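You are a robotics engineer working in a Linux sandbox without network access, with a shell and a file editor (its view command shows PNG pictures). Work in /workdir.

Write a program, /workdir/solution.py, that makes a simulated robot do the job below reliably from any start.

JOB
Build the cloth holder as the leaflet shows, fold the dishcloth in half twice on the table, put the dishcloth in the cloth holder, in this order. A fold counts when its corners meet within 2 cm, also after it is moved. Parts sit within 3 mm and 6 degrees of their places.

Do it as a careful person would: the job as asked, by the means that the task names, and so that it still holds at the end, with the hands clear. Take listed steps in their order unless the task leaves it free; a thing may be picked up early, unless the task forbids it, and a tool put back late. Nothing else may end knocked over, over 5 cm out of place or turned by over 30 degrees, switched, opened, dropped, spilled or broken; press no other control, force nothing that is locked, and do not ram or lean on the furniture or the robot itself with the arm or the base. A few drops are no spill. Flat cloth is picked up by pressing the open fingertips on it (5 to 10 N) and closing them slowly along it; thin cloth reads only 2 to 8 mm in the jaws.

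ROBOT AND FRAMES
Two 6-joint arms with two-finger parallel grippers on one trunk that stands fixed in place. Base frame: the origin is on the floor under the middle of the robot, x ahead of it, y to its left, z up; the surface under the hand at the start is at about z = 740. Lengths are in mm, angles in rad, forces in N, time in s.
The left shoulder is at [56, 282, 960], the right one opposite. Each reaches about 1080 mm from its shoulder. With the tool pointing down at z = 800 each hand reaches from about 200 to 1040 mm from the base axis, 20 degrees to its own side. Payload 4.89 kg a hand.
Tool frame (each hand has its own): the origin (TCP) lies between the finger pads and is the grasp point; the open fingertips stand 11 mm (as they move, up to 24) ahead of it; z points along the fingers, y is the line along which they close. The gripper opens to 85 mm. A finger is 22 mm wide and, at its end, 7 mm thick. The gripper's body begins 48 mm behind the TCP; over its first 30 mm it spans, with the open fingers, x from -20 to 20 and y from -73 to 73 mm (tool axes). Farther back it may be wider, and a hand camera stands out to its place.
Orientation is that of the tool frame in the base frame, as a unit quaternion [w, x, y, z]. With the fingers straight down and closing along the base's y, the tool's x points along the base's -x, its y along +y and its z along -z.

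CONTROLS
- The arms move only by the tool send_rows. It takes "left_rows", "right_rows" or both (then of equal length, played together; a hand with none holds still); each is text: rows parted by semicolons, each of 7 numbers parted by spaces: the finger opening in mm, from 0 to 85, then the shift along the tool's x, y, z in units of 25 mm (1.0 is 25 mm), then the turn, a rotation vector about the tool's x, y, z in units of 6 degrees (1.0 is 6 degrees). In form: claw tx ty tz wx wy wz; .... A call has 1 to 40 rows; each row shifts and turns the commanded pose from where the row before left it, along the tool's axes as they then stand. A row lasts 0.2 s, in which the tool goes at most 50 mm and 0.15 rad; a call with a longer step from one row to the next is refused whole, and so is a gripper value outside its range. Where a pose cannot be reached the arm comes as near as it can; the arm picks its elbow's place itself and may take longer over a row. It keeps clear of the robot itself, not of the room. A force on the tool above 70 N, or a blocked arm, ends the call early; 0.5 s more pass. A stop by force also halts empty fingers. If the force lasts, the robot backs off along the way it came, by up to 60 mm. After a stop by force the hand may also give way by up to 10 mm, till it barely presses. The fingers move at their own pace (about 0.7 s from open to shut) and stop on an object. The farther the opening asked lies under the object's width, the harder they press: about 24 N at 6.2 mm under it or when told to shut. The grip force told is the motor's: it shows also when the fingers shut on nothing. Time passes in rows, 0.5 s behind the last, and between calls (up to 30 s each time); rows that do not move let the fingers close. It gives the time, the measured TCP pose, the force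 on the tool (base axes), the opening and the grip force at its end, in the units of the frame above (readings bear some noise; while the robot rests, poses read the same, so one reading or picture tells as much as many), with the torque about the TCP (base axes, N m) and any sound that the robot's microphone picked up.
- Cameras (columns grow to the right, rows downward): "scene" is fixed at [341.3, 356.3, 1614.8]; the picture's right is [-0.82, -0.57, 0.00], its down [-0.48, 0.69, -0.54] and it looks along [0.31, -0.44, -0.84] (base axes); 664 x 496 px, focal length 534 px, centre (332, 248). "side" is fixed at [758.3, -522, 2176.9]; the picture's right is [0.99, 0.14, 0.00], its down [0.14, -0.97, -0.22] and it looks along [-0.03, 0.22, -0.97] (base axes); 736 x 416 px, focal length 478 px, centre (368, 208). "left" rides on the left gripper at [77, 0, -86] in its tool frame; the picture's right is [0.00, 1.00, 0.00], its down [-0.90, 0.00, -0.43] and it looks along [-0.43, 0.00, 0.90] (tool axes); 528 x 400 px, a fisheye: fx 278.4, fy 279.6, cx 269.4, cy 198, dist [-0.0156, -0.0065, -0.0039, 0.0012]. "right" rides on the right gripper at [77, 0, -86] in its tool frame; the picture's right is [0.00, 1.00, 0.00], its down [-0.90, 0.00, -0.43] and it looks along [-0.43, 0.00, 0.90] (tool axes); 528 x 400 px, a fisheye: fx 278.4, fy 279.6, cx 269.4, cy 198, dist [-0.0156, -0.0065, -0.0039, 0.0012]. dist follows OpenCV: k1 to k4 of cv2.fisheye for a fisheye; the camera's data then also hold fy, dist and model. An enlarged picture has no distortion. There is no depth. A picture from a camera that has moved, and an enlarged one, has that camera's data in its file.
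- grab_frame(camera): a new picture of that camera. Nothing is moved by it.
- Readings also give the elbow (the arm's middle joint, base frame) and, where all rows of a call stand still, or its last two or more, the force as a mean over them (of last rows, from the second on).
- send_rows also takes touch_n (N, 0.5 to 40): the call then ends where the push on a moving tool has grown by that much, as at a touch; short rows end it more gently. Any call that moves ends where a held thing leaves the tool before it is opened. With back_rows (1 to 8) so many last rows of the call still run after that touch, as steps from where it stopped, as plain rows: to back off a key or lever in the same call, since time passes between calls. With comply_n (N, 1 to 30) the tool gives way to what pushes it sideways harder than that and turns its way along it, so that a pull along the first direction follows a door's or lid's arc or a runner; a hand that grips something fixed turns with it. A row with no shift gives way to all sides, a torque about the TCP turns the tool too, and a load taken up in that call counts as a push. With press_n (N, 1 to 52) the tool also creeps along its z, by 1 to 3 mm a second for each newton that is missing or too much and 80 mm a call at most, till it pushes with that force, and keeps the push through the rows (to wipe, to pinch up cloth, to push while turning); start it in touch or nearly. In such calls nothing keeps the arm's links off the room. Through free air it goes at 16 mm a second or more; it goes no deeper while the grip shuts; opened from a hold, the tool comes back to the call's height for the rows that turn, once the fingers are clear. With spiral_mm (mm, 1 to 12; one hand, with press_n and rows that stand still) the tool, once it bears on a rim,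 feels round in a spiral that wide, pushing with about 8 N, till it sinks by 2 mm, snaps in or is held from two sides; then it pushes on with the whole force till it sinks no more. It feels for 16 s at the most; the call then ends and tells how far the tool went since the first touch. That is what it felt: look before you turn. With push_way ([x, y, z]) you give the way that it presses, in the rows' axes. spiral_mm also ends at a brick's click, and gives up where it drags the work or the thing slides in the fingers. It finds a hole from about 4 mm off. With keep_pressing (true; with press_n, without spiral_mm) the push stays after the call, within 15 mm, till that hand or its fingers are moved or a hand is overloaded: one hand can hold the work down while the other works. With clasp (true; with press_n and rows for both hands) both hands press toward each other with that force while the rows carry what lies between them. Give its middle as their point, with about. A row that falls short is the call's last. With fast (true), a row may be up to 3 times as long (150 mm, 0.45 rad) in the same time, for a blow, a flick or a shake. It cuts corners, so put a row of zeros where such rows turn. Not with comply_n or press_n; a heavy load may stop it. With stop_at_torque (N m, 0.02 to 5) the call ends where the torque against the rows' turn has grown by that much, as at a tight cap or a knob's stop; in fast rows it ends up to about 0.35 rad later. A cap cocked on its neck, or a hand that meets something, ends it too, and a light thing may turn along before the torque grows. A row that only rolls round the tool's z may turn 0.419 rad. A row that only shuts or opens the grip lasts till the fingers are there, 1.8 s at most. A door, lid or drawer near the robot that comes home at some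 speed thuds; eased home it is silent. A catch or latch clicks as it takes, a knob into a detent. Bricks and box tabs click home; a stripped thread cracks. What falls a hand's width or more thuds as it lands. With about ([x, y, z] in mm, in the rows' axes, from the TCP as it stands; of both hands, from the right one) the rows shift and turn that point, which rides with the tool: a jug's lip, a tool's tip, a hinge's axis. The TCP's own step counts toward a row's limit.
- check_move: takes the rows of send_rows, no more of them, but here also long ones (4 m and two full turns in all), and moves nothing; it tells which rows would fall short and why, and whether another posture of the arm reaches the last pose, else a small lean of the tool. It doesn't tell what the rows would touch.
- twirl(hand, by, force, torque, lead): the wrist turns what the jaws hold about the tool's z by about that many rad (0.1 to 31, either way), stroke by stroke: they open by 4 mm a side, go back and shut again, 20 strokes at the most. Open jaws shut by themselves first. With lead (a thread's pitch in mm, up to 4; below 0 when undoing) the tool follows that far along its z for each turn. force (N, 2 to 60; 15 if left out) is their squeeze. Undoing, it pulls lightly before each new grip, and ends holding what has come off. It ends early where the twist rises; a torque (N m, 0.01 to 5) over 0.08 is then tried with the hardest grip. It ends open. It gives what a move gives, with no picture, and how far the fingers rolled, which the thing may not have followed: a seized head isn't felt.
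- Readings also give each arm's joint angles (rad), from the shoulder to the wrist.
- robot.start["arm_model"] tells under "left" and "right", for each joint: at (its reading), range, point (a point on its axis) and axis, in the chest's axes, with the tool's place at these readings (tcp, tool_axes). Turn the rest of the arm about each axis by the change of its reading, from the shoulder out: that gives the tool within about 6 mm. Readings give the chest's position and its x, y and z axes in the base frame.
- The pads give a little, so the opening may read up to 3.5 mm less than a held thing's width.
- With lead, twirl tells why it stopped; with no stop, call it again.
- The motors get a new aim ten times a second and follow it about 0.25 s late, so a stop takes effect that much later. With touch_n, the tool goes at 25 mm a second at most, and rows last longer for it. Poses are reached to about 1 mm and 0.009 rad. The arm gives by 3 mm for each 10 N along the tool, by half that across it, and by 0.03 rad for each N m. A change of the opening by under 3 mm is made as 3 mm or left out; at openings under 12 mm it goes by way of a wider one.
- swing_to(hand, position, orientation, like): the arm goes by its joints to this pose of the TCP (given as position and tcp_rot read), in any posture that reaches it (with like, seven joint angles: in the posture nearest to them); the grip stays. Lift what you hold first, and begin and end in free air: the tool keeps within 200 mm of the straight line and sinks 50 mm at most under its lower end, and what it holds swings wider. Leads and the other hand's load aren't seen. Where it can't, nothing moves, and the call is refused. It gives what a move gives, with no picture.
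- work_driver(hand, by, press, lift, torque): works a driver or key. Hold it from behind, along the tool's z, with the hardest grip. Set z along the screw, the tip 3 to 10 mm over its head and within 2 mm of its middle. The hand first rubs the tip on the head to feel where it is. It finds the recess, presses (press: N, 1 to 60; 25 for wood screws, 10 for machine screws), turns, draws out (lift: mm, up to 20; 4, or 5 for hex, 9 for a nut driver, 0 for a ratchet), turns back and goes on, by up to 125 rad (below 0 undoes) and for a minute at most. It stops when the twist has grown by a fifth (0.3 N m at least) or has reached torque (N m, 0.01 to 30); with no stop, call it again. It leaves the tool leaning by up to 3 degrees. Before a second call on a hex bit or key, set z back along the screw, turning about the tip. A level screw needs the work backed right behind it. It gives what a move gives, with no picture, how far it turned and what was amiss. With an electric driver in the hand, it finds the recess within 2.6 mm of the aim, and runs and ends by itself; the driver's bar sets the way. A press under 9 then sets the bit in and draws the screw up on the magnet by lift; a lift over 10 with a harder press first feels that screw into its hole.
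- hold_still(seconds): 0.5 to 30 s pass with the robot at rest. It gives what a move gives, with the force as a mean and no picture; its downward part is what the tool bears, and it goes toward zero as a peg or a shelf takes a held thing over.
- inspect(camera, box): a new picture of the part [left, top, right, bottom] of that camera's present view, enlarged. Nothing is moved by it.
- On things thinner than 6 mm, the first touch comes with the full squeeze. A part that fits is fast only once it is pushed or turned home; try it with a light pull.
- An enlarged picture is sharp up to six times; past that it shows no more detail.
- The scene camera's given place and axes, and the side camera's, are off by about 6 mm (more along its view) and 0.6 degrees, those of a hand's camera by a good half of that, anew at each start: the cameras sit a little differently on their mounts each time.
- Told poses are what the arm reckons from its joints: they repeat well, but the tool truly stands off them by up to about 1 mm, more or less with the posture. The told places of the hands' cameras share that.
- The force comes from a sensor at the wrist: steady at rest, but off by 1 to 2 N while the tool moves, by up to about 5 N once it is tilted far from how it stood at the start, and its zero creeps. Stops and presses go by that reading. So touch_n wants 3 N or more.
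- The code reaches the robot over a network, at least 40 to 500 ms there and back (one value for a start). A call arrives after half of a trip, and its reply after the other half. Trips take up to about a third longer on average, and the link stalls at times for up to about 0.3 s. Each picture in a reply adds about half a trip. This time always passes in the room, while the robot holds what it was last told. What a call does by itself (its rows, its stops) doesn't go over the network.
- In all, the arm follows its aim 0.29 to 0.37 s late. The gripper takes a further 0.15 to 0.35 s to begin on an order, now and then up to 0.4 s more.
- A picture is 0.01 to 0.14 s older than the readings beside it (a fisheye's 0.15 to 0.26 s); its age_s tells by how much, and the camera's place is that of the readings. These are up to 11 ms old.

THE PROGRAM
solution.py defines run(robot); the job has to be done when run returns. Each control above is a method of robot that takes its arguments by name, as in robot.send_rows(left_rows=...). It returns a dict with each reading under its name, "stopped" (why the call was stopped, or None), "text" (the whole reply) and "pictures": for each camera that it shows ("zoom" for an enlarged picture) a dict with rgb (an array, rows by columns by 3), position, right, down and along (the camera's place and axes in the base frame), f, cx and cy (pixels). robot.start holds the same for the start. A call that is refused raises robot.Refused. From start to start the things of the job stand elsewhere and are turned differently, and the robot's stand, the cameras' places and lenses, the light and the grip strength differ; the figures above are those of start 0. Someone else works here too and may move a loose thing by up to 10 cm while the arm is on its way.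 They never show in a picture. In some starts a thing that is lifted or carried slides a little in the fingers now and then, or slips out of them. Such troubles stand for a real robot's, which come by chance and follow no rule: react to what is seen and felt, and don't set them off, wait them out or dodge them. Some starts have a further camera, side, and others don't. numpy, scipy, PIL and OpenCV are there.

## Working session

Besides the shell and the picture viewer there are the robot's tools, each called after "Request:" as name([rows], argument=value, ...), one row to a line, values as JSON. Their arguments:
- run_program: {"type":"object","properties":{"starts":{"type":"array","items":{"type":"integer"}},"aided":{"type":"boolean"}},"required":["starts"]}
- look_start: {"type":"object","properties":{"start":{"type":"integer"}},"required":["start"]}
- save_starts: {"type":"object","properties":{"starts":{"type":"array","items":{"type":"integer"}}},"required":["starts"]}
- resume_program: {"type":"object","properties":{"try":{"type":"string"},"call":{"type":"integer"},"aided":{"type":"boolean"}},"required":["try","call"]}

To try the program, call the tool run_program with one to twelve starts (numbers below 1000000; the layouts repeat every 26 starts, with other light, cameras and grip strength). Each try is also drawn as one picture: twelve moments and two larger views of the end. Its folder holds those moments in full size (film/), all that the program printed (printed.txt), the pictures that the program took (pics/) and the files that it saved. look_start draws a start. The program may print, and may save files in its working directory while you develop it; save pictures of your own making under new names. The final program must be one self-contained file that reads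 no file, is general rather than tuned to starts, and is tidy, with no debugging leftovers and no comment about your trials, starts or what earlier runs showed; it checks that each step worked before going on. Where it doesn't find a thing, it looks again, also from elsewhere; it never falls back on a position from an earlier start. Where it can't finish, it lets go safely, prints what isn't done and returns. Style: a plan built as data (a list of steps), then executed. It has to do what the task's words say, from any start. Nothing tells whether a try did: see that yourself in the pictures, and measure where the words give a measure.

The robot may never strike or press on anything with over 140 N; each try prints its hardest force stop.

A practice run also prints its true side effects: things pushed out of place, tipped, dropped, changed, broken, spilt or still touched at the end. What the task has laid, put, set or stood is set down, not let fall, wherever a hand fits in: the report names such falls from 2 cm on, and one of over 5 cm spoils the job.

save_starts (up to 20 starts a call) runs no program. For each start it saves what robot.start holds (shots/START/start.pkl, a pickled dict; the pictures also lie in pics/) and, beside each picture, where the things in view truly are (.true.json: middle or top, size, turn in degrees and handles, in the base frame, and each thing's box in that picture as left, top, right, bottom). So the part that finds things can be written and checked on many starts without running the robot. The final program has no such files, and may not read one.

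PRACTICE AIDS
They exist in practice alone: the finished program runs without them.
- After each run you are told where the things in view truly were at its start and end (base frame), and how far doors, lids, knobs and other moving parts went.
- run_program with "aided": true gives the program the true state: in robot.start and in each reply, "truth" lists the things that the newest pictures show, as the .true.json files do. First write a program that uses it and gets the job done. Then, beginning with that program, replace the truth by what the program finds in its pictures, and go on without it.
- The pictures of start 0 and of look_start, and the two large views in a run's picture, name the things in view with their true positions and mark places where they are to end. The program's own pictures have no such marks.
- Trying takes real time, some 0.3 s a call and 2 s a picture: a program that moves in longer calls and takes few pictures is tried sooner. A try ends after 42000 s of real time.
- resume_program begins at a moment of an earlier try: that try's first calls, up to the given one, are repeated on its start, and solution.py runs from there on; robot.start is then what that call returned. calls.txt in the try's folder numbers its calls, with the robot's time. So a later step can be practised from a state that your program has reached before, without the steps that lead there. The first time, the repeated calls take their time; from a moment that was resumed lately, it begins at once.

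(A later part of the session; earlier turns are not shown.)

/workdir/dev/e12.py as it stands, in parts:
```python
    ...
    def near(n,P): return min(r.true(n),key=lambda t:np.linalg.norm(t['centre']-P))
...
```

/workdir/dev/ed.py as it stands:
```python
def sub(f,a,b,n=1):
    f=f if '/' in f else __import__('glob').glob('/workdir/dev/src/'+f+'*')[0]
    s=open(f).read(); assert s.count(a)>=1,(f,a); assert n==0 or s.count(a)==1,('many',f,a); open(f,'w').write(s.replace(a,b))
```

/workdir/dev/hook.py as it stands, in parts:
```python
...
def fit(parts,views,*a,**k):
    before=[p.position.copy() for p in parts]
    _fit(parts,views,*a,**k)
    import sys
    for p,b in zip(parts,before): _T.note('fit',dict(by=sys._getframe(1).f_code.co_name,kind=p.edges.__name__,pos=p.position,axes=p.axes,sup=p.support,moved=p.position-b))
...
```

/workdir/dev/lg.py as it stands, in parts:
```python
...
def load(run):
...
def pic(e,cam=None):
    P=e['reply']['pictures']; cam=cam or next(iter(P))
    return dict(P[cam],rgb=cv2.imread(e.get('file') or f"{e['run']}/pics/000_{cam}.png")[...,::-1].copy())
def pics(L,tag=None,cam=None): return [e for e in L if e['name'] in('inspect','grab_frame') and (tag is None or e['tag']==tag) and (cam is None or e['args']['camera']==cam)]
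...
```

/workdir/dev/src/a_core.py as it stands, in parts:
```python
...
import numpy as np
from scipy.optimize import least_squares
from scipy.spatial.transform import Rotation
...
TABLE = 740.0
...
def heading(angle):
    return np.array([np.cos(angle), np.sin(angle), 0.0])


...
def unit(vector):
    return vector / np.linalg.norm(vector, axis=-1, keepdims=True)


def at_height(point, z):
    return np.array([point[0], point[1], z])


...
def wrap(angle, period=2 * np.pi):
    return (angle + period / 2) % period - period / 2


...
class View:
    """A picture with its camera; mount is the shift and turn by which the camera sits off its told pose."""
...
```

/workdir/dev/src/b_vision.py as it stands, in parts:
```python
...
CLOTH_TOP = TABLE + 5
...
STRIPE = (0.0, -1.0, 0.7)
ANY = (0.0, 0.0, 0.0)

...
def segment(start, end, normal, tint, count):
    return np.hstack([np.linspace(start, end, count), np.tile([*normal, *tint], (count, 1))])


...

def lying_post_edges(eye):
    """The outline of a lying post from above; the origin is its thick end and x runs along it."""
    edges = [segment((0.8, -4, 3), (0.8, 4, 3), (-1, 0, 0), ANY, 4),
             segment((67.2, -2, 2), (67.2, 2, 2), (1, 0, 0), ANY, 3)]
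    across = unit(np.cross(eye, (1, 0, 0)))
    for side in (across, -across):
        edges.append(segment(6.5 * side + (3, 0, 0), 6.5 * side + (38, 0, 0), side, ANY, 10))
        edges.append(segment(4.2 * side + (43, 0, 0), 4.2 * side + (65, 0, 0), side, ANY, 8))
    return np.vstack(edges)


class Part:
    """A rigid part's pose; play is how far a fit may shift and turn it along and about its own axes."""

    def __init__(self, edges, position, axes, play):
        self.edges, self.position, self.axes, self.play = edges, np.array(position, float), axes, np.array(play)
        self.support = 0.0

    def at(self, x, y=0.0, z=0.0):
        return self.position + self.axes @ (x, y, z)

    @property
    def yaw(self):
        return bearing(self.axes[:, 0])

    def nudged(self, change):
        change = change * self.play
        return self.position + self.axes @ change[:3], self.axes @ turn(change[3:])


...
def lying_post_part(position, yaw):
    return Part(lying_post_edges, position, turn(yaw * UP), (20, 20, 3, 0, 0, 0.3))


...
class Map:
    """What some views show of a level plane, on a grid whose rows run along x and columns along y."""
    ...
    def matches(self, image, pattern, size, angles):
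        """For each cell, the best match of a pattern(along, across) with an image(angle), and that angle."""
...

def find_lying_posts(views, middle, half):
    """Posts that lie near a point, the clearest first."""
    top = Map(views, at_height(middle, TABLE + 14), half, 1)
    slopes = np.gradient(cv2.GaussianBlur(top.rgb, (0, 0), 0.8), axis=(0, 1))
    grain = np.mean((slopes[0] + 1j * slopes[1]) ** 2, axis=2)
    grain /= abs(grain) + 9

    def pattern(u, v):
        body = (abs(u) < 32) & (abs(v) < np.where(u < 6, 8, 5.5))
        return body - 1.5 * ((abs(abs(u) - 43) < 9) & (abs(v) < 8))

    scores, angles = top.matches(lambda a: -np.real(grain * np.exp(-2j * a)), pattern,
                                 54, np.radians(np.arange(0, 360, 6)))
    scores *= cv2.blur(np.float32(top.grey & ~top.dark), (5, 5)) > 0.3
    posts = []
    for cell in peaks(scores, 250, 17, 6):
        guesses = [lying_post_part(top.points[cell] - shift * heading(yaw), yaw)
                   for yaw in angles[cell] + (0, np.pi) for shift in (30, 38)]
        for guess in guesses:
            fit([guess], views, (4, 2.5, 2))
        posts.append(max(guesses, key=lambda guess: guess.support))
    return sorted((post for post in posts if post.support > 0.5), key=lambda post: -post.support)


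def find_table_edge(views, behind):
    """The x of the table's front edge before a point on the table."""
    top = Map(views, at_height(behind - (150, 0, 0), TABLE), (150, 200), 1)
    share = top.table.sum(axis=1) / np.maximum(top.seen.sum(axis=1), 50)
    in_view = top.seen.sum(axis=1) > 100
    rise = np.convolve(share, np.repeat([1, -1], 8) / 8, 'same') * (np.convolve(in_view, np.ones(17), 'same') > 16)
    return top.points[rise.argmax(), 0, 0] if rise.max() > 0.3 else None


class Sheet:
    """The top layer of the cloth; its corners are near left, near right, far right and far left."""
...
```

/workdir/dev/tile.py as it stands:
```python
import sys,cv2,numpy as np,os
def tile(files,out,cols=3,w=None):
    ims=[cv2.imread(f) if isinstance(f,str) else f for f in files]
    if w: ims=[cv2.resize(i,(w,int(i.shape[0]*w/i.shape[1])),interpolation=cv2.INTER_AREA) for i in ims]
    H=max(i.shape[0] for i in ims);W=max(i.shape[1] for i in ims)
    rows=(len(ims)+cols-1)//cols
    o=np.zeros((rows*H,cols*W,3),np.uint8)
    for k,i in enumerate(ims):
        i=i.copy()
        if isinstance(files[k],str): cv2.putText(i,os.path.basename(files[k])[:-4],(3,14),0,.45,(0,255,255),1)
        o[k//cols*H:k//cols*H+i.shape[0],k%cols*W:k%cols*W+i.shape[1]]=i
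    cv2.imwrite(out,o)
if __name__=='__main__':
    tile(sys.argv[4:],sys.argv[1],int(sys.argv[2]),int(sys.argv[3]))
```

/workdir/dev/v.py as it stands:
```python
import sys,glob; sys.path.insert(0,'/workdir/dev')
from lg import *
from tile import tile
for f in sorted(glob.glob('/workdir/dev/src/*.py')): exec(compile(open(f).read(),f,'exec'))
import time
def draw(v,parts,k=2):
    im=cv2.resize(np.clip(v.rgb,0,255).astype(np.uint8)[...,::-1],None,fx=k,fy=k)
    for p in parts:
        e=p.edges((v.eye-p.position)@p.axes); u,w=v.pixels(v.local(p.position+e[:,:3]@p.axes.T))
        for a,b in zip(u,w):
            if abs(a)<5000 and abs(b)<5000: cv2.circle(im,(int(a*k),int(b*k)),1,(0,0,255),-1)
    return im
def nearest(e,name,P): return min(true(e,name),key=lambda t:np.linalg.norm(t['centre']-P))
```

Request:
run_program(starts=[3,20,21,33,35,46], aided=true)

```text
start 3: the program ran to its end; ended at 221 s after 101 calls; force stops 0; side effects: none; picture: runs/026_start3/film.png
truly, at the start (base frame, mm): cloth holder middle [562.0, 319.0, 754.0], turned -105.0 degrees; corner post middle [482.0, -218.0, 784.0], turned -88.0 degrees; corner post middle [542.0, -216.0, 784.0], turned -88.0 degrees; corner post middle [602.0, -213.0, 784.0], turned -88.0 degrees; corner post middle [661.0, -211.0, 784.0], turned -88.0 degrees; holder rail middle [578.0, -384.0, 757.0], turned -88.0 degrees; holder rail middle [576.0, -329.0, 757.0], turned -88.0 degrees; holder rail middle [570.0, -259.0, 757.0], turned 86.0 degrees; dishcloth middle [606.0, 19.0, 743.0], its own corners [[451.0, 177.0, 743.0], [448.0, -125.0, 745.0], [752.0, -133.0, 743.0], [754.0, 169.0, 743.0]], 100% lying open; table top [795.0, 10.0, 740.0], turned 90.0 degrees; cloth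 holder top [562.0, 319.0, 754.0], turned -105.0 degrees; rail board middle [575.0, -299.0, 750.0], turned -88.0 degrees; cloth holder leaflet middle [923.0, 28.0, 873.0], turned -87.0 degrees
truly, at the end (base frame, mm): cloth holder middle [546.0, 343.0, 754.0], turned -91.0 degrees; corner post middle [520.0, 273.0, 761.0], turned -138.0 degrees; corner post middle [469.0, 200.0, 747.0], turned 119.0 degrees; corner post middle [586.0, -41.0, 752.0], turned -99.0 degrees; corner post middle [553.0, -218.0, 767.0], turned -54.0 degrees; holder rail middle [578.0, -384.0, 757.0], turned -88.0 degrees; holder rail middle [576.0, -329.0, 757.0], turned -88.0 degrees; holder rail middle [570.0, -260.0, 757.0], turned 86.0 degrees; dishcloth middle [608.0, 23.0, 744.0], its own corners [[472.0, 184.0, 743.0], [449.0, -116.0, 745.0], [753.0, -127.0, 743.0], [735.0, 174.0, 743.0]], 98% lying open; table top [795.0, 10.0, 740.0], turned 90.0 degrees; cloth holder top [546.0, 343.0, 754.0], turned -91.0 degrees; rail board middle [575.0, -299.0, 750.0], turned -88.0 degrees; red t-shirt middle [695.0, 716.0, 742.0], its own corners (two of the hem, then the upper outer ends) [[528.0, 485.0, 742.0], [861.0, 485.0, 742.0], [947.0, 831.0, 743.0], [443.0, 831.0, 743.0]], the middle of its top edge [695.0, 919.0, 742.0], 100% lying open; cloth holder leaflet middle [923.0, 28.0, 873.0], turned -87.0 degrees
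[520.0, 273.0, 761.0] -138.0 90
[469.0, 200.0, 747.0] 119.0 90
[586.0, -41.0, 752.0] -99.0 90
[553.0, -218.0, 767.0] -54.0 71
wall 297

start 20: the program ran to its end; ended at 185 s after 90 calls; force stops 0; side effects: none; picture: runs/026_start20/film.png
truly, at the start (base frame, mm): cloth holder middle [634.0, 328.0, 754.0], turned -85.0 degrees; corner post middle [496.0, -204.0, 784.0], turned -93.0 degrees; corner post middle [556.0, -207.0, 784.0], turned -93.0 degrees; corner post middle [616.0, -210.0, 784.0], turned -93.0 degrees; corner post middle [676.0, -212.0, 784.0], turned -93.0 degrees; holder rail middle [563.0, -402.0, 757.0], turned -89.0 degrees; holder rail middle [581.0, -323.0, 757.0], turned -93.0 degrees; holder rail middle [499.0, -269.0, 757.0], turned 94.0 degrees; dishcloth middle [606.0, 19.0, 743.0], its own corners [[451.0, 177.0, 743.0], [448.0, -125.0, 745.0], [752.0, -133.0, 743.0], [754.0, 169.0, 743.0]], 100% lying open; table top [795.0, 10.0, 740.0], turned 90.0 degrees; cloth holder top [634.0, 328.0, 754.0], turned -85.0 degrees; rail board middle [582.0, -293.0, 750.0], turned -93.0 degrees; red t-shirt middle [695.0, 716.0, 742.0], its own corners (two of the hem, then the upper outer ends) [[528.0, 485.0, 742.0], [861.0, 485.0, 742.0], [947.0, 831.0, 743.0], [443.0, 831.0, 743.0]], the middle of its top edge [695.0, 919.0, 742.0], 100% lying open; cloth holder leaflet middle [894.0, 41.0, 873.0], turned -94.0 degrees
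truly, at the end (base frame, mm): cloth holder middle [557.0, 334.0, 754.0], turned -90.0 degrees; corner post middle [544.0, 270.0, 761.0], turned -81.0 degrees; corner post middle [469.0, 147.0, 752.0], turned -63.0 degrees; corner post middle [651.0, -41.0, 751.0], turned -100.0 degrees; corner post middle [681.0, -248.0, 757.0], turned -83.0 degrees; holder rail middle [563.0, -402.0, 757.0], turned -89.0 degrees; holder rail middle [581.0, -323.0, 757.0], turned -93.0 degrees; holder rail middle [499.0, -269.0, 757.0], turned 94.0 degrees; dishcloth middle [606.0, 19.0, 743.0], its own corners [[451.0, 177.0, 743.0], [448.0, -125.0, 745.0], [752.0, -133.0, 743.0], [754.0, 169.0, 743.0]], 100% lying open; table top [795.0, 10.0, 740.0], turned 90.0 degrees; cloth holder top [557.0, 334.0, 754.0], turned -90.0 degrees; rail board middle [582.0, -293.0, 750.0], turned -93.0 degrees; cloth holder leaflet middle [894.0, 41.0, 873.0], turned -94.0 degrees; red t-shirt middle [695.0, 716.0, 742.0], its own corners (two of the hem, then the upper outer ends) [[528.0, 485.0, 742.0], [861.0, 485.0, 742.0], [947.0, 831.0, 743.0], [443.0, 831.0, 743.0]], the middle of its top edge [695.0, 919.0, 742.0], 100% lying open
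[544.0, 270.0, 761.0] -81.0 90
[469.0, 147.0, 752.0] -63.0 91
[651.0, -41.0, 751.0] -100.0 91
[681.0, -248.0, 757.0] -83.0 90
wall 172

start 21: the program crashed; ended at 142 s after 61 calls; force stops 0; side effects: none; picture: runs/026_start21/film.png
truly, at the start (base frame, mm): cloth holder middle [696.0, 200.0, 754.0], turned -66.0 degrees; corner post middle [605.0, -205.0, 784.0], turned -90.0 degrees; corner post middle [665.0, -205.0, 784.0], turned -90.0 degrees; corner post middle [725.0, -205.0, 784.0], turned -90.0 degrees; corner post middle [785.0, -205.0, 784.0], turned -90.0 degrees; holder rail middle [695.0, -375.0, 757.0], turned -90.0 degrees; holder rail middle [695.0, -320.0, 757.0], turned -90.0 degrees; holder rail middle [543.0, -283.0, 747.0], turned -1.0 degrees; dishcloth middle [706.0, 20.0, 749.0], its own corners [[553.0, 174.0, 748.0], [548.0, -118.0, 745.0], [850.0, -131.0, 743.0], [852.0, 162.0, 779.0]], 100% lying open; table top [895.0, 10.0, 740.0], turned 90.0 degrees; cloth holder top [696.0, 200.0, 754.0], turned -66.0 degrees; rail board middle [695.0, -290.0, 750.0], turned -90.0 degrees
truly, at the end (base frame, mm): cloth holder middle [647.0, 338.0, 754.0], turned -92.0 degrees; corner post middle [630.0, 260.0, 761.0], turned -107.0 degrees; corner post middle [665.0, -205.0, 784.0], turned -90.0 degrees; corner post middle [725.0, -205.0, 784.0], turned -90.0 degrees; corner post middle [785.0, -205.0, 784.0], turned -90.0 degrees; holder rail middle [695.0, -375.0, 757.0], turned -90.0 degrees; holder rail middle [695.0, -320.0, 757.0], turned -90.0 degrees; holder rail middle [543.0, -283.0, 747.0], turned -1.0 degrees; dishcloth middle [703.0, 23.0, 743.0], its own corners [[544.0, 176.0, 743.0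], [548.0, -116.0, 745.0], [850.0, -128.0, 743.0], [844.0, 175.0, 743.0]], 100% lying open; table top [895.0, 10.0, 740.0], turned 90.0 degrees; cloth holder top [647.0, 338.0, 754.0], turned -92.0 degrees; rail board middle [695.0, -290.0, 750.0], turned -90.0 degrees
scatter: a hand did not reach its place
Traceback (most recent call last):
  File "solution.py", line 1332, in run
    _T=Tap(robot); _run(_T); _T.tag='end'; _T.hold_still(seconds=0.5); print('wall',round(_tm.time()-_T._t))
                   ~~~~^^^^
  File "solution.py", line 1287, in run
    if not carry_out(bench, *step):
           ~~~~~~~~~^^^^^^^^^^^^^^
  File "solution.py", line 1320, in carry_out
    return _carry(bench,name,*a)
  File "solution.py", line 1273, in carry_out
    action(bench, *arguments)
    ~~~~~~^^^^^^^^^^^^^^^^^^^
  File "solution.py", line 1342, in scatter
    goals=[bench.base.at(-50,-50), bench.base.at(-40,-155), c+(0,-60,0), P[3].position+(-60,-40,0)]
                                                                         ~^^^
IndexError: list index out of range

start 33: the program ran to its end; ended at 150 s after 69 calls; force stops 0; side effects: none; picture: runs/026_start33/film.png
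truly, at the start (base frame, mm): cloth holder middle [769.0, 314.0, 755.0], turned -68.0 degrees; corner post middle [663.0, -203.0, 784.0], turned -93.0 degrees; corner post middle [723.0, -206.0, 784.0], turned -93.0 degrees; corner post middle [783.0, -209.0, 784.0], turned -93.0 degrees; corner post middle [843.0, -211.0, 784.0], turned -93.0 degrees; holder rail middle [720.0, -462.0, 753.0], turned -152.0 degrees; holder rail middle [747.0, -322.0, 757.0], turned -93.0 degrees; holder rail middle [731.0, -247.0, 757.0], turned -98.0 degrees; dishcloth middle [755.0, 19.0, 743.0], its own corners [[601.0, 178.0, 743.0], [598.0, -124.0, 745.0], [902.0, -133.0, 743.0], [902.0, 170.0, 743.0]], 100% lying open; table top [945.0, 10.0, 740.0], turned 90.0 degrees; cloth holder top [769.0, 314.0, 755.0], turned -68.0 degrees; rail board middle [749.0, -292.0, 750.0], turned -93.0 degrees
truly, at the end (base frame, mm): cloth holder middle [703.0, 344.0, 754.0], turned -88.0 degrees; corner post middle [675.0, 199.0, 747.0], turned -55.0 degrees; corner post middle [723.0, -206.0, 784.0], turned -93.0 degrees; corner post middle [783.0, -209.0, 784.0], turned -93.0 degrees; corner post middle [843.0, -211.0, 784.0], turned -93.0 degrees; holder rail middle [720.0, -462.0, 753.0], turned -152.0 degrees; holder rail middle [747.0, -322.0, 757.0], turned -93.0 degrees; holder rail middle [731.0, -247.0, 757.0], turned -98.0 degrees; dishcloth middle [755.0, 23.0, 743.0], its own corners [[602.0, 177.0, 743.0], [599.0, -119.0, 745.0], [902.0, -127.0, 743.0], [893.0, 175.0, 743.0]], 100% lying open; table top [945.0, 10.0, 740.0], turned 90.0 degrees; cloth holder top [703.0, 344.0, 754.0], turned -88.0 degrees
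scatter: a hand did not reach its place
scatter: a post lies on its side
Not done: scatter; set the back left post
wall 304

start 35: the program ran to its end; ended at 219 s after 110 calls; force stops 0; side effects: none; picture: runs/026_start35/film.png
truly, at the start (base frame, mm): cloth holder middle [759.0, 161.0, 754.0], turned -79.0 degrees; corner post middle [655.0, -355.0, 784.0], turned -90.0 degrees; corner post middle [715.0, -355.0, 784.0], turned -90.0 degrees; corner post middle [775.0, -355.0, 784.0], turned -90.0 degrees; corner post middle [835.0, -355.0, 784.0], turned -90.0 degrees; holder rail middle [742.0, -557.0, 757.0], turned -113.0 degrees; holder rail middle [745.0, -470.0, 757.0], turned -90.0 degrees; holder rail middle [668.0, -405.0, 757.0], turned 89.0 degrees; dishcloth middle [756.0, -131.0, 743.0], its own corners [[601.0, 27.0, 743.0], [599.0, -275.0, 745.0], [902.0, -283.0, 743.0], [904.0, 20.0, 743.0]], 100% lying open; table top [945.0, -140.0, 740.0], turned 90.0 degrees; cloth holder top [759.0, 161.0, 754.0], turned -79.0 degrees; rail board middle [745.0, -440.0, 750.0], turned -90.0 degrees
truly, at the end (base frame, mm): cloth holder middle [697.0, 188.0, 754.0], turned -89.0 degrees; corner post middle [607.0, 143.0, 761.0], turned -105.0 degrees; corner post middle [702.0, 37.0, 747.0], turned -86.0 degrees; corner post middle [794.0, -177.0, 752.0], turned -105.0 degrees; corner post middle [766.0, -679.0, 747.0], turned -59.0 degrees; holder rail middle [742.0, -557.0, 757.0], turned -113.0 degrees; holder rail middle [745.0, -470.0, 757.0], turned -90.0 degrees; holder rail middle [668.0, -405.0, 757.0], turned 89.0 degrees; dishcloth middle [747.0, -127.0, 744.0], its own corners [[607.0, 25.0, 743.0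], [597.0, -271.0, 745.0], [900.0, -268.0, 743.0], [870.0, 32.0, 743.0]], 96% lying open; table top [945.0, -140.0, 740.0], turned 90.0 degrees; cloth holder top [697.0, 188.0, 754.0], turned -89.0 degrees; rail board middle [745.0, -440.0, 750.0], turned -90.0 degrees
[607.0, 143.0, 761.0] -105.0 90
[702.0, 37.0, 747.0] -86.0 90
[794.0, -177.0, 752.0] -105.0 91
[766.0, -679.0, 747.0] -59.0 90
wall 369

start 46: the program ran to its end; ended at 179 s after 88 calls; force stops 0; side effects: none; picture: runs/026_start46/film.png
truly, at the start (base frame, mm): cloth holder middle [634.0, 328.0, 754.0], turned -85.0 degrees; corner post middle [496.0, -204.0, 784.0], turned -93.0 degrees; corner post middle [556.0, -207.0, 784.0], turned -93.0 degrees; corner post middle [616.0, -210.0, 784.0], turned -93.0 degrees; corner post middle [676.0, -212.0, 784.0], turned -93.0 degrees; holder rail middle [563.0, -402.0, 757.0], turned -89.0 degrees; holder rail middle [581.0, -323.0, 757.0], turned -93.0 degrees; holder rail middle [499.0, -269.0, 757.0], turned 94.0 degrees; dishcloth middle [606.0, 19.0, 743.0], its own corners [[451.0, 177.0, 743.0], [448.0, -125.0, 745.0], [752.0, -133.0, 743.0], [754.0, 169.0, 743.0]], 100% lying open; table top [795.0, 10.0, 740.0], turned 90.0 degrees; cloth holder top [634.0, 328.0, 754.0], turned -85.0 degrees; rail board middle [582.0, -293.0, 750.0], turned -93.0 degrees; cloth holder leaflet middle [894.0, 41.0, 873.0], turned -94.0 degrees; red t-shirt middle [695.0, 716.0, 742.0], its own corners (two of the hem, then the upper outer ends) [[528.0, 485.0, 742.0], [861.0, 485.0, 742.0], [947.0, 831.0, 743.0], [443.0, 831.0, 743.0]], the middle of its top edge [695.0, 919.0, 742.0], 100% lying open
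truly, at the end (base frame, mm): cloth holder middle [556.0, 341.0, 754.0], turned -91.0 degrees; corner post middle [461.0, 298.0, 761.0], turned -104.0 degrees; corner post middle [453.0, 202.0, 747.0], turned -105.0 degrees; corner post middle [611.0, -36.0, 751.0], turned -55.0 degrees; corner post middle [680.0, -262.0, 757.0], turned -86.0 degrees; holder rail middle [563.0, -402.0, 757.0], turned -89.0 degrees; holder rail middle [581.0, -323.0, 757.0], turned -93.0 degrees; holder rail middle [499.0, -269.0, 757.0], turned 94.0 degrees; dishcloth middle [606.0, 19.0, 743.0], its own corners [[451.0, 177.0, 743.0], [448.0, -125.0, 745.0], [752.0, -133.0, 743.0], [754.0, 169.0, 743.0]], 100% lying open; table top [795.0, 10.0, 740.0], turned 90.0 degrees; cloth holder top [556.0, 341.0, 754.0], turned -91.0 degrees; rail board middle [582.0, -293.0, 750.0], turned -93.0 degrees; cloth holder leaflet middle [894.0, 41.0, 873.0], turned -94.0 degrees; red t-shirt middle [695.0, 716.0, 742.0], its own corners (two of the hem, then the upper outer ends) [[528.0, 485.0, 742.0], [861.0, 485.0, 742.0], [947.0, 831.0, 743.0], [443.0, 831.0, 743.0]], the middle of its top edge [695.0, 919.0, 742.0], 100% lying open
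[461.0, 298.0, 761.0] -104.0 90
[453.0, 202.0, 747.0] -105.0 90
[611.0, -36.0, 751.0] -55.0 91
[680.0, -262.0, 757.0] -86.0 90
wall 166
```

```bash
cd /workdir/dev && cat > /tmp/a.py <<'EOF'
from lg import *
from tile import tile
F=[];N=[]
for r in ('026_start3','026_start20','026_start35'):
    L=load(r); F+=[e['file'] for e in pics(L,'far')]; N+=[e['file'] for e in pics(L,'near')]
print(cv2.imread(F[0]).shape,cv2.imread(N[0]).shape)
tile(F,'/tmp/far.png',4,400); tile(N,'/tmp/near.png',4,300)
EOF
PYTHONPATH=. python3 /tmp/a.py
```

```text
Traceback (most recent call last):
  File "/tmp/a.py", line 1, in <module>
    from lg import *
  File "/workdir/dev/lg.py", line 1, in <module>
    import pickle,glob,cv2,numpy as np,sys,os
ModuleNotFoundError: No module named 'cv2'
```

View /tmp/far.png

```text
The path /tmp/far.png does not exist. Please provide a valid path.
```

View /tmp/near.png

```text
The path /tmp/near.png does not exist. Please provide a valid path.
```

```bash
cd /workdir/dev && echo $PYTHONPATH; python3 - < /tmp/a.py
```

```text
(528, 528, 3) (528, 528, 3)
```

View /tmp/far.png

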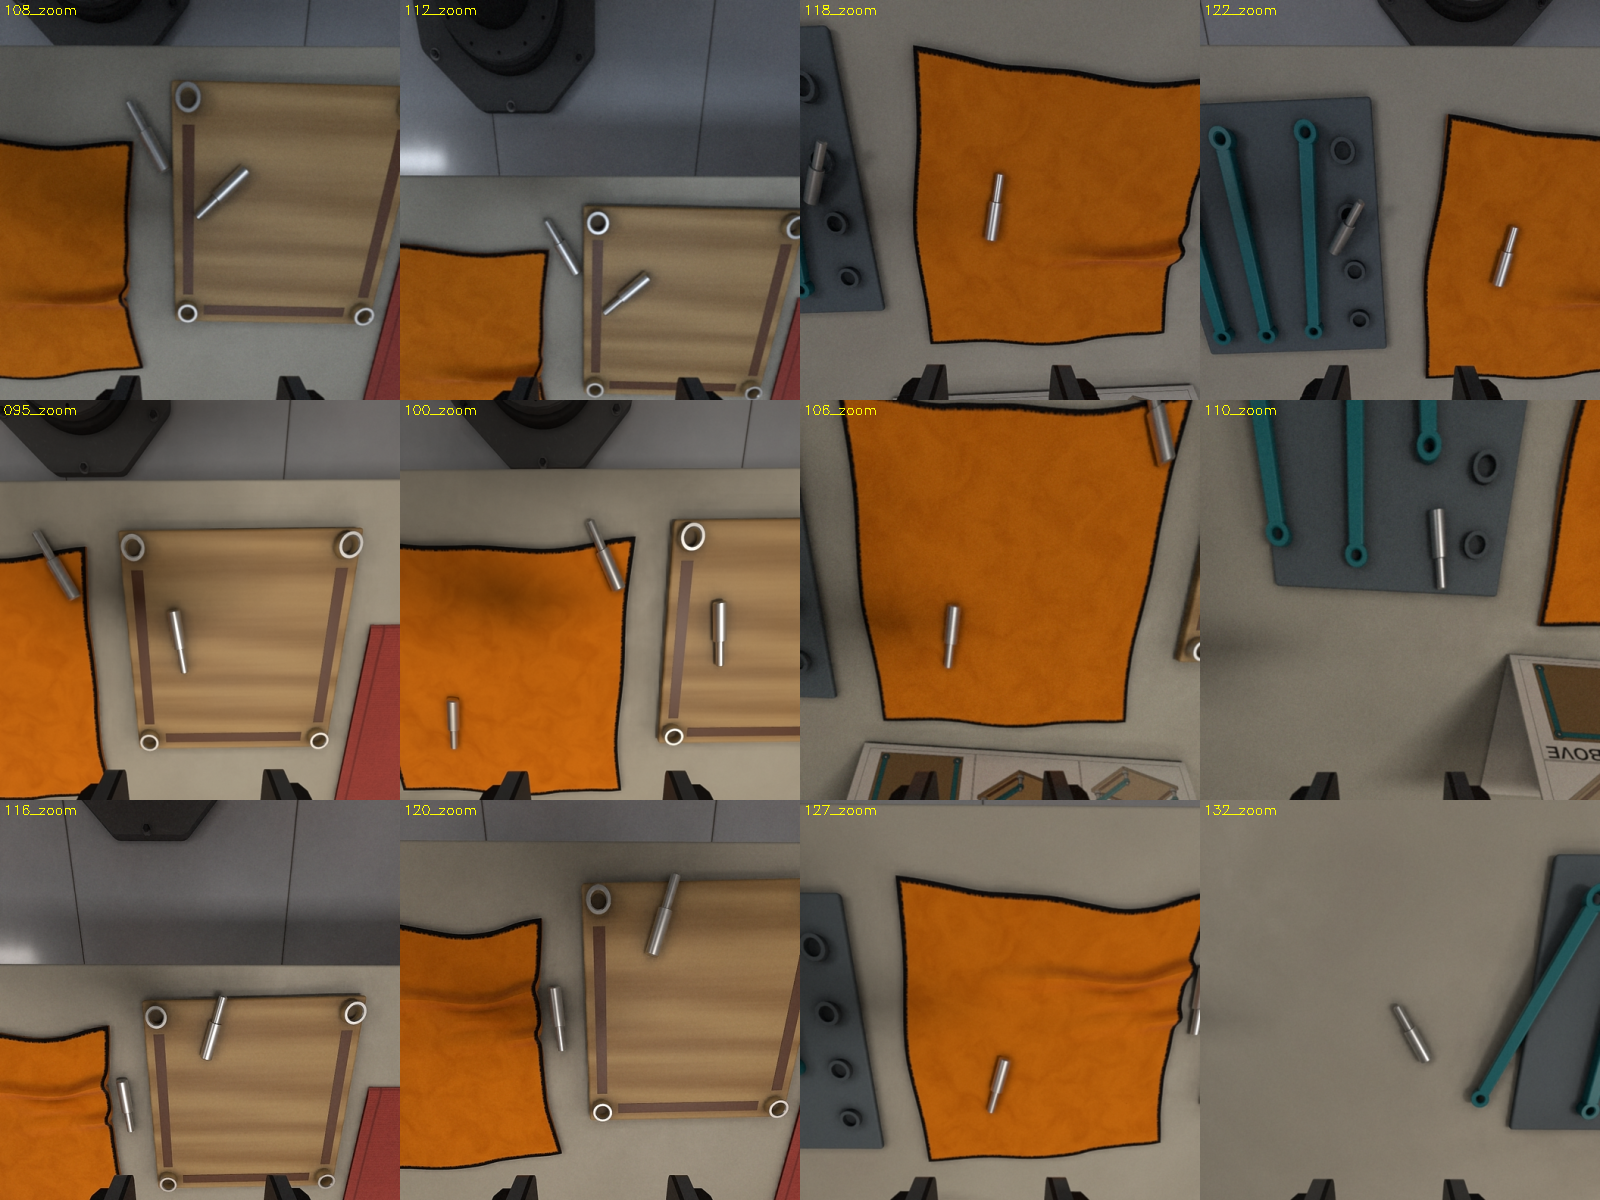

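View /tmp/near.png

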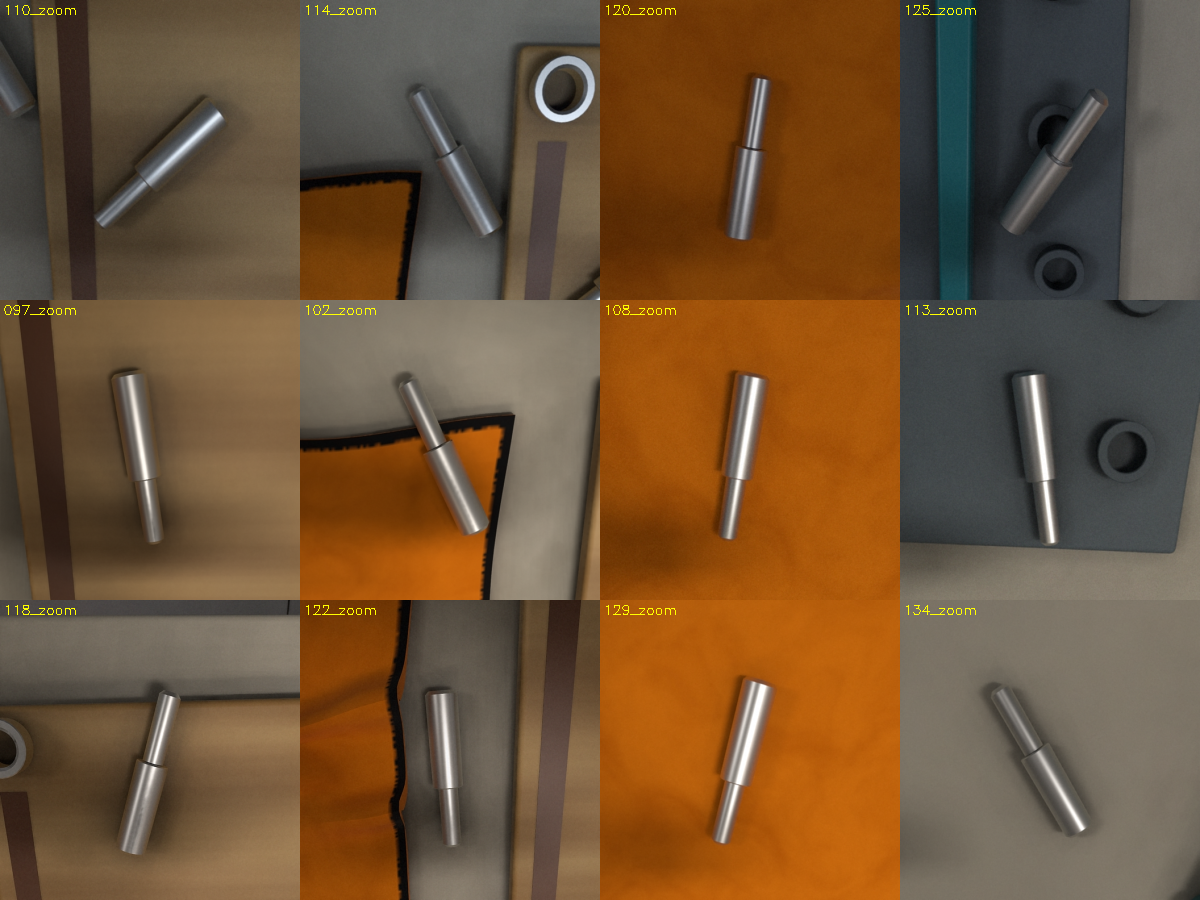

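```bash
cd /workdir/dev && python3 - <<'EOF'
from ed import sub
import re
f='/workdir/dev/src/b_vision.py'; s=open(f).read()
a=s.index('def find_lying_posts'); b=s.index('def find_table_edge')
s=s[:a]+'''def find_lying_posts(views, middle, half):
    """Posts that lie near a point, the clearest first; each shows as a grey gleam between dark flanks."""
    top = Map(views, at_height(middle, TABLE + 14), half, 1.5)
    shine = np.log(cv2.GaussianBlur(top.rgb.min(axis=2), (0, 0), 0.7) + 12)

    def gleam(angle):
        flanks = [shift(shine, side * heading(angle + np.pi / 2)[:2] / top.grain, order=1) for side in (-6, 6)]
        return np.clip(4 * (shine - np.maximum(*flanks)), 0, 1) * (top.grey & top.seen)

    def pattern(u, v):
        return np.clip(2.5 - abs(v), 0, 1) * ((abs(u) < 32) - 1.5 * (abs(abs(u) - 47) < 8)) / 256

    scores, angles = top.matches(gleam, pattern, 56, np.radians(np.arange(-90, 90, 4)))
    return [lying_post_part(top.points[cell], angles[cell])
            for cell in peaks(cv2.GaussianBlur(scores, (0, 0), 0.8), 0.3, 25, 3)]


'''+s[b:]
a=s.index('def lying_post_edges'); b=s.index('class Part')
s=s[:a]+'''def lying_post_edges(eye):
    """The outline of a post that lies on the cloth; the origin is its middle and x points to its thin end."""
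    edges = [segment((-34, -4, 0), (-34, 4, 0), (-1, 0, 0), STEEL, 4),
             segment((34, -2, 0), (34, 2, 0), (1, 0, 0), STEEL, 3)]
    across = unit(np.cross(eye, (1, 0, 0)))
    for side in (across, -across):
        edges.append(segment(7 * side - (31, 0, 0), 7 * side + (4, 0, 0), side, STEEL, 10))
        edges.append(segment(4.5 * side + (10, 0, 0), 4.5 * side + (31, 0, 0), side, STEEL, 8))
    return np.vstack(edges)


'''+s[b:]
s=s.replace("ANY = (0.0","STEEL = (-0.7, 0.0, 0.7)\nANY = (0.0")
open(f,'w').write(s)
sub('a_','from scipy.optimize','from scipy.ndimage import shift\nfrom scipy.optimize')
EOF
grep -n "shift" src/*.py | cut -c1-140
cat > t5.py <<'EOF'
from v import *
def state(L): return pickle.loads([e for e in L if e['name']=='note' and e['tag']=='state'][-1]['data'])
if __name__=='__main__':
 for r in ('026_start3','026_start20','026_start35','026_start46'):
    L=load(r); S=state(L); print(r)
    for i,e in enumerate(L):
        if e['name']=='inspect' and e['tag'] in('far','near'):
            h=e['args']['camera']; v=View(pic(e),S['mount'][h],S['white'][h]); q=L[i+1]['data']
            pk=peaks; sc=[]
            def peaks(s,least,*a): 
                c=pk(s,0.15,*a[:1],5); sc.extend(s[x] for x in c); return c
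            t=time.time(); P=find_lying_posts([v],q,190 if e['tag']=='far' else 60); peaks=pk
            out=[]
            for p,s in zip(P,sc):
                T=nearest(e,'corner post',p.position); d=p.position-T['centre']
                out.append('%.2f:'%s+('(%d,%d,%d°)'%(d[0],d[1],np.degrees(wrap(p.yaw-np.radians(T['yaw']),np.pi))) if np.hypot(*d[:2])<25 else 'X'))
            print(' ',e['tag'],'%.1fs'%(time.time()-t),*out)
EOF
python3 t5.py
```

```text
src/a_core.py:7:from scipy.ndimage import shift
src/a_core.py:68:    """A picture with its camera; mount is the shift and turn by which the camera sits off its told pose."""
src/a_core.py:148:            shift = axes.T @ (next_position - position) / 25
src/a_core.py:150:            rows.append(' '.join('%.5f' % value for value in (claw, *shift, *twist)))
src/a_core.py:172:            count = 1 + int(max(max(np.linalg.norm(shift) / step, np.linalg.norm(twist) / 0.14)
src/a_core.py:173:                                for shift, twist in legs.values()))
src/a_core.py:174:            for hand, (shift, twist) in legs.items():
src/a_core.py:176:                tracks[hand] += [(here[hand][0] + t * shift, here[hand][1] @ turn(t * twist), opening)
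src/b_vision.py:84:    """A rigid part's pose; play is how far a fit may shift and turn it along and about its own axes."""
src/b_vision.py:328:        flanks = [shift(shine, side * heading(angle + np.pi / 2)[:2] / top.grain, order=1) for side in (-6, 6)]
src/c_bench.py:158:        shifts = {corner: flat_distance(goal.at(SOCKET * corner[0], SOCKET * corner[1]), bench.socket(corner))
src/c_bench.py:160:        if max(shifts.values()) < 14:
src/c_bench.py:167:        drag_base(bench, max(free, key=shifts.get), goal)
026_start3
  far 0.5s
  near 0.1s
  far 0.5s
  near 0.1s
  far 0.5s
  near 0.1s
  far 0.5s
  near 0.1s
026_start20
  far 0.5s
  near 0.1s
  far 0.5s
  near 0.1s
  far 0.5s
  near 0.1s
  far 0.5s
  near 0.1s
026_start35
  far 0.5s
  near 0.1s
  far 0.5s
  near 0.1s
  far 0.5s
  near 0.1s
  far 0.5s
  near 0.1s
026_start46
  far 0.5s
  near 0.1s
  far 0.5s
  near 0.1s
  far 0.5s
  near 0.1s
  far 0.5s
  near 0.1s
```

```bash
cd /workdir/dev && python3 - <<'EOF'
from ed import sub
sub('a_','from scipy.ndimage import shift\n','from scipy import ndimage\n')
sub('b_','''        flanks = [shift(shine, side * heading(angle + np.pi / 2)[:2] / top.grain, order=1) for side in (-6, 6)]
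''','''        across = heading(angle + np.pi / 2)[:2] / top.grain
        flanks = [ndimage.shift(shine, side * across, order=1) for side in (-6, 6)]
''')
s=open('t5.py').read().replace("from v import *","from v import *\nimport v as V").replace("def peaks(","def pk2(").replace("t=time.time();","V.peaks=pk2; t=time.time();").replace("; peaks=pk","; V.peaks=pk")
open('t5.py','w').write(s)
EOF
python3 t5.py
```

```text
026_start3
  far 0.4s 0.87:(0,1,87°) 0.77:(0,0,-89°) 0.43:X 0.38:X 0.30:X
  near 0.1s 0.87:(1,-1,87°) 0.50:X 0.39:X
  far 0.4s 0.88:(2,2,87°) 0.80:(-2,0,-89°) 0.46:X 0.27:X 0.23:X
  near 0.1s 0.80:(0,0,-89°) 0.40:X 0.29:X
  far 0.4s 0.88:(0,-1,89°) 0.59:(3,-5,40°) 0.31:X 0.31:X 0.26:X
  near 0.1s 0.87:(1,-1,-86°)
  far 0.4s 0.86:(2,-1,-86°) 0.81:(3,-2,19°) 0.70:X 0.58:X 0.55:X
  near 0.1s 0.84:(4,-1,19°) 0.66:X 0.50:X
026_start20
  far 0.4s 0.87:(2,0,-89°) 0.72:X 0.70:(4,0,89°) 0.50:X 0.36:X
  near 0.1s 0.87:(3,0,-89°) 0.53:X 0.48:X 0.45:X
  far 0.4s 0.87:(0,3,-89°) 0.86:(0,1,-90°) 0.76:(0,0,89°) 0.75:X 0.44:X
  near 0.1s 0.79:(3,1,89°)
  far 0.4s 0.87:(0,0,-90°) 0.74:X 0.63:X 0.63:(0,0,89°) 0.62:X
  near 0.1s 0.87:(0,0,-90°)
  far 0.4s 0.90:(0,1,89°) 0.44:X 0.41:X 0.19:X 0.19:X
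  near 0.1s 0.89:(1,1,89°) 0.25:X 0.22:X
026_start35
  far 0.4s 0.86:(0,0,-88°) 0.84:(-1,0,-88°) 0.56:X 0.30:X 0.29:X
  near 0.1s 0.82:(1,0,87°) 0.29:X 0.28:X
  far 0.4s 0.86:(0,0,-88°) 0.83:(0,1,-88°) 0.43:X 0.38:X 0.37:X
  near 0.1s 0.87:(0,0,-88°) 0.42:X 0.41:X 0.23:X
  far 0.3s 0.85:(0,0,-88°) 0.73:X 0.67:X 0.35:X 0.34:X
  near 0.1s 0.87:(0,0,-88°)
  far 0.3s 0.78:(-1,0,-86°) 0.39:X 0.32:X 0.26:X
  near 0.1s 0.74:(1,1,-86°)
026_start46
  far 0.5s 0.88:(1,0,-90°) 0.84:(0,2,-88°) 0.29:X 0.28:X 0.25:X
  near 0.1s 0.81:(0,0,-90°) 0.29:X 0.27:X
  far 0.4s 0.85:(1,-1,-88°) 0.85:(4,3,-90°) 0.51:X 0.39:X 0.30:X
  near 0.1s 0.78:(1,0,-88°) 0.30:X 0.15:X
  far 0.3s 0.89:(-1,0,89°) 0.85:(1,-1,-88°) 0.54:X 0.51:X 0.27:X
  near 0.1s 0.89:(-1,0,89°)
  far 0.3s 0.88:(1,1,88°) 0.55:X 0.20:X 0.20:X 0.19:X
  near 0.1s 0.87:(1,1,88°) 0.31:X 0.25:X 0.19:X
```

```bash
cd /workdir/dev && cat > t6.py <<'EOF'
from v import *
import v as V
from t5 import state
ims=[]; TS=[]
for r in ('026_start3','026_start20','026_start35','026_start46'):
    L=load(r); S=state(L)
    for i,e in enumerate(L):
        if e['name']=='inspect' and e['tag'] in('far','near'):
            h=e['args']['camera']; v=View(pic(e),S['mount'][h],S['white'][h]); q=L[i+1]['data']
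            pk=peaks; sc=[]
            def pk2(s,least,*a): 
                c=pk(s,0.15,*a[:1],5); sc.extend(s[x] for x in c); return c
            V.peaks=pk2; P=find_lying_posts([v],q,190 if e['tag']=='far' else 60); V.peaks=pk
            for p,s in zip(P,sc):
                T=nearest(e,'corner post',p.position); d=p.position-T['centre']
                if np.hypot(*d[:2])>25:
                    m=Map([v],p.position,50,.5); im=np.clip(m.rgb,0,255).astype(np.uint8)[...,::-1].copy(); cv2.putText(im,'%.2f %s'%(s,e['tag']),(2,14),0,.5,(0,255,255)); cv2.circle(im,(100,100),2,(0,0,255),-1); ims.append((s,im))
                else: TS.append(s)
print(np.round(np.sort(TS)[:12]*100)); ims.sort(key=lambda x:-x[0]); print([round(s,2) for s,_ in ims[:18]])
tile([i for _,i in ims[:18]],'/tmp/o.png',6)
EOF
python3 t6.py
```

```text
[59. 63. 70. 74. 76. 77. 78. 78. 79. 80. 80. 81.]
[np.float32(0.75), np.float32(0.74), np.float32(0.73), np.float32(0.72), np.float32(0.7), np.float32(0.67), np.float32(0.66), np.float32(0.63), np.float32(0.62), np.float32(0.58), np.float32(0.56), np.float32(0.55), np.float32(0.55), np.float32(0.54), np.float32(0.53), np.float32(0.51), np.float32(0.51), np.float32(0.5)]
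```

View /tmp/o.png

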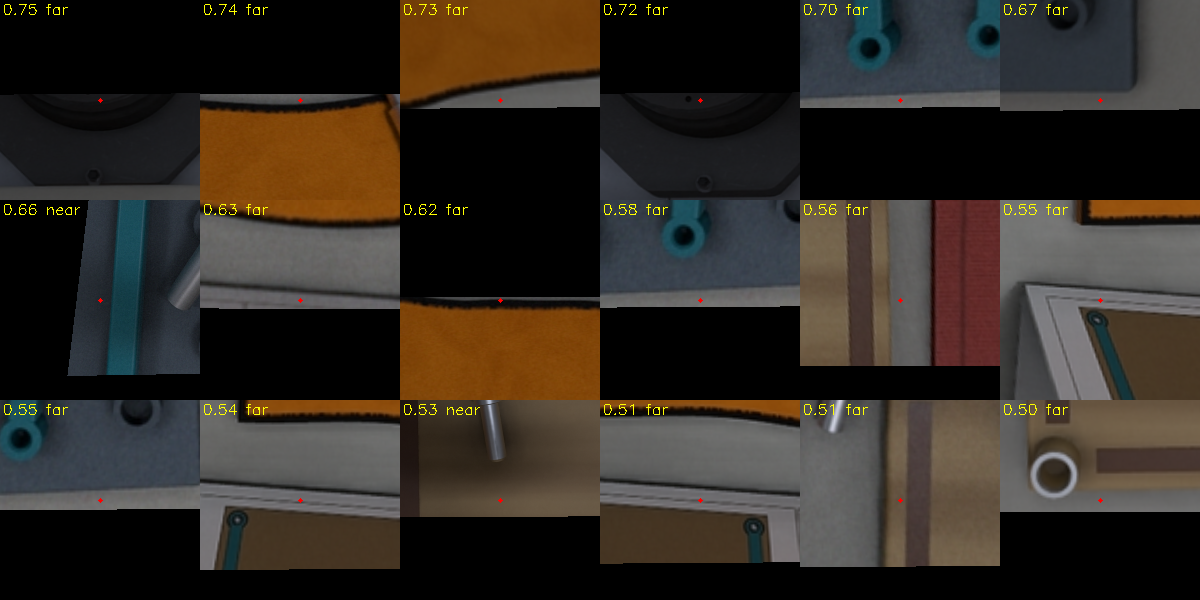

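```bash
cd /workdir/dev && python3 - <<'EOF'
from ed import sub
sub('b_',"0, 1) * (top.grey & top.seen)","0, 1) * top.grey")
sub('b_','''    return [lying_post_part(top.points[cell], angles[cell])
            for cell in peaks(cv2.GaussianBlur(scores, (0, 0), 0.8), 0.3, 25, 3)]
''','''    scores = cv2.GaussianBlur(scores, (0, 0), 0.8) * shrunk(top.seen, 24)
    return [lying_post_part(top.points[cell], angles[cell]) for cell in peaks(scores, 0.58, 25, 5)]
''')
sub('b_','''def wide_map(''','''def shrunk(mask, cells):
    return cv2.erode(np.uint8(mask), np.ones((2 * cells + 1,) * 2), borderValue=0) > 0


def wide_map(''')
sub('b_','''    inside = cv2.erode(np.uint8(top.seen), np.ones((5, 5)), borderValue=0)
    return Sheet(top.points[rows, columns]) if inside[rows, columns].all() else None''','''    return Sheet(top.points[rows, columns]) if shrunk(top.seen, 2)[rows, columns].all() else None''')
EOF
python3 t6.py
cat > t7.py <<'EOF'
from v import *
from t5 import state
for r in ('026_start3','026_start20','026_start35','026_start46'):
    L=load(r); S=state(L)
    for i,e in enumerate(L):
        if e['name']=='inspect' and e['tag'] in('near',):
            h=e['args']['camera']; v=View(pic(e),S['mount'][h],S['white'][h]); q=L[i+1]['data']; T=nearest(e,'corner post',q)
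            if not 750<T['centre'][2]<753: continue
            p=find_lying_posts([v],q,90)[0]
            G=[lying_post_part(at_height(p.position,CLOTH_TOP+6.5),p.yaw+k) for k in(0,np.pi)]
            fit(G,[v],(6,3,2))
            for g in G: print(r,'%.2f'%g.support,g.position-T['centre'],round(np.degrees(g.yaw)),T['yaw'])
EOF
python3 t7.py
```

```text
[70. 74. 76. 76. 77. 78. 78. 79. 80. 80. 81. 81.]
[np.float32(0.52), np.float32(0.47), np.float32(0.46), np.float32(0.44), np.float32(0.43), np.float32(0.43), np.float32(0.39), np.float32(0.39), np.float32(0.39), np.float32(0.36), np.float32(0.33), np.float32(0.3), np.float32(0.3), np.float32(0.3), np.float32(0.3), np.float32(0.3), np.float32(0.29), np.float32(0.29)]
026_start3 0.51 [ 1.3 -3.  -2.4] -6 -99.0
026_start3 0.42 [ 1.6 -0.7 -3.5] 174 -99.0
026_start20 0.30 [-0.1  1.1 -0.3] 19 -63.0
026_start20 0.49 [ 0.9  0.8 -3.9] -155 -63.0
026_start20 0.56 [ 0.9  0.5 -4.9] -10 -100.0
026_start20 0.30 [-0.3  1.  -0.5] 175 -100.0
026_start35 0.58 [ 2.1  0.  -5.7] -15 -105.0
026_start35 0.37 [ 1.9  0.1 -5.4] 171 -105.0
026_start46 0.81 [ 0.7  0.4 -5.5] 34 -55.0
026_start46 0.42 [ 0.7 -0.  -4.7] -152 -55.0
```

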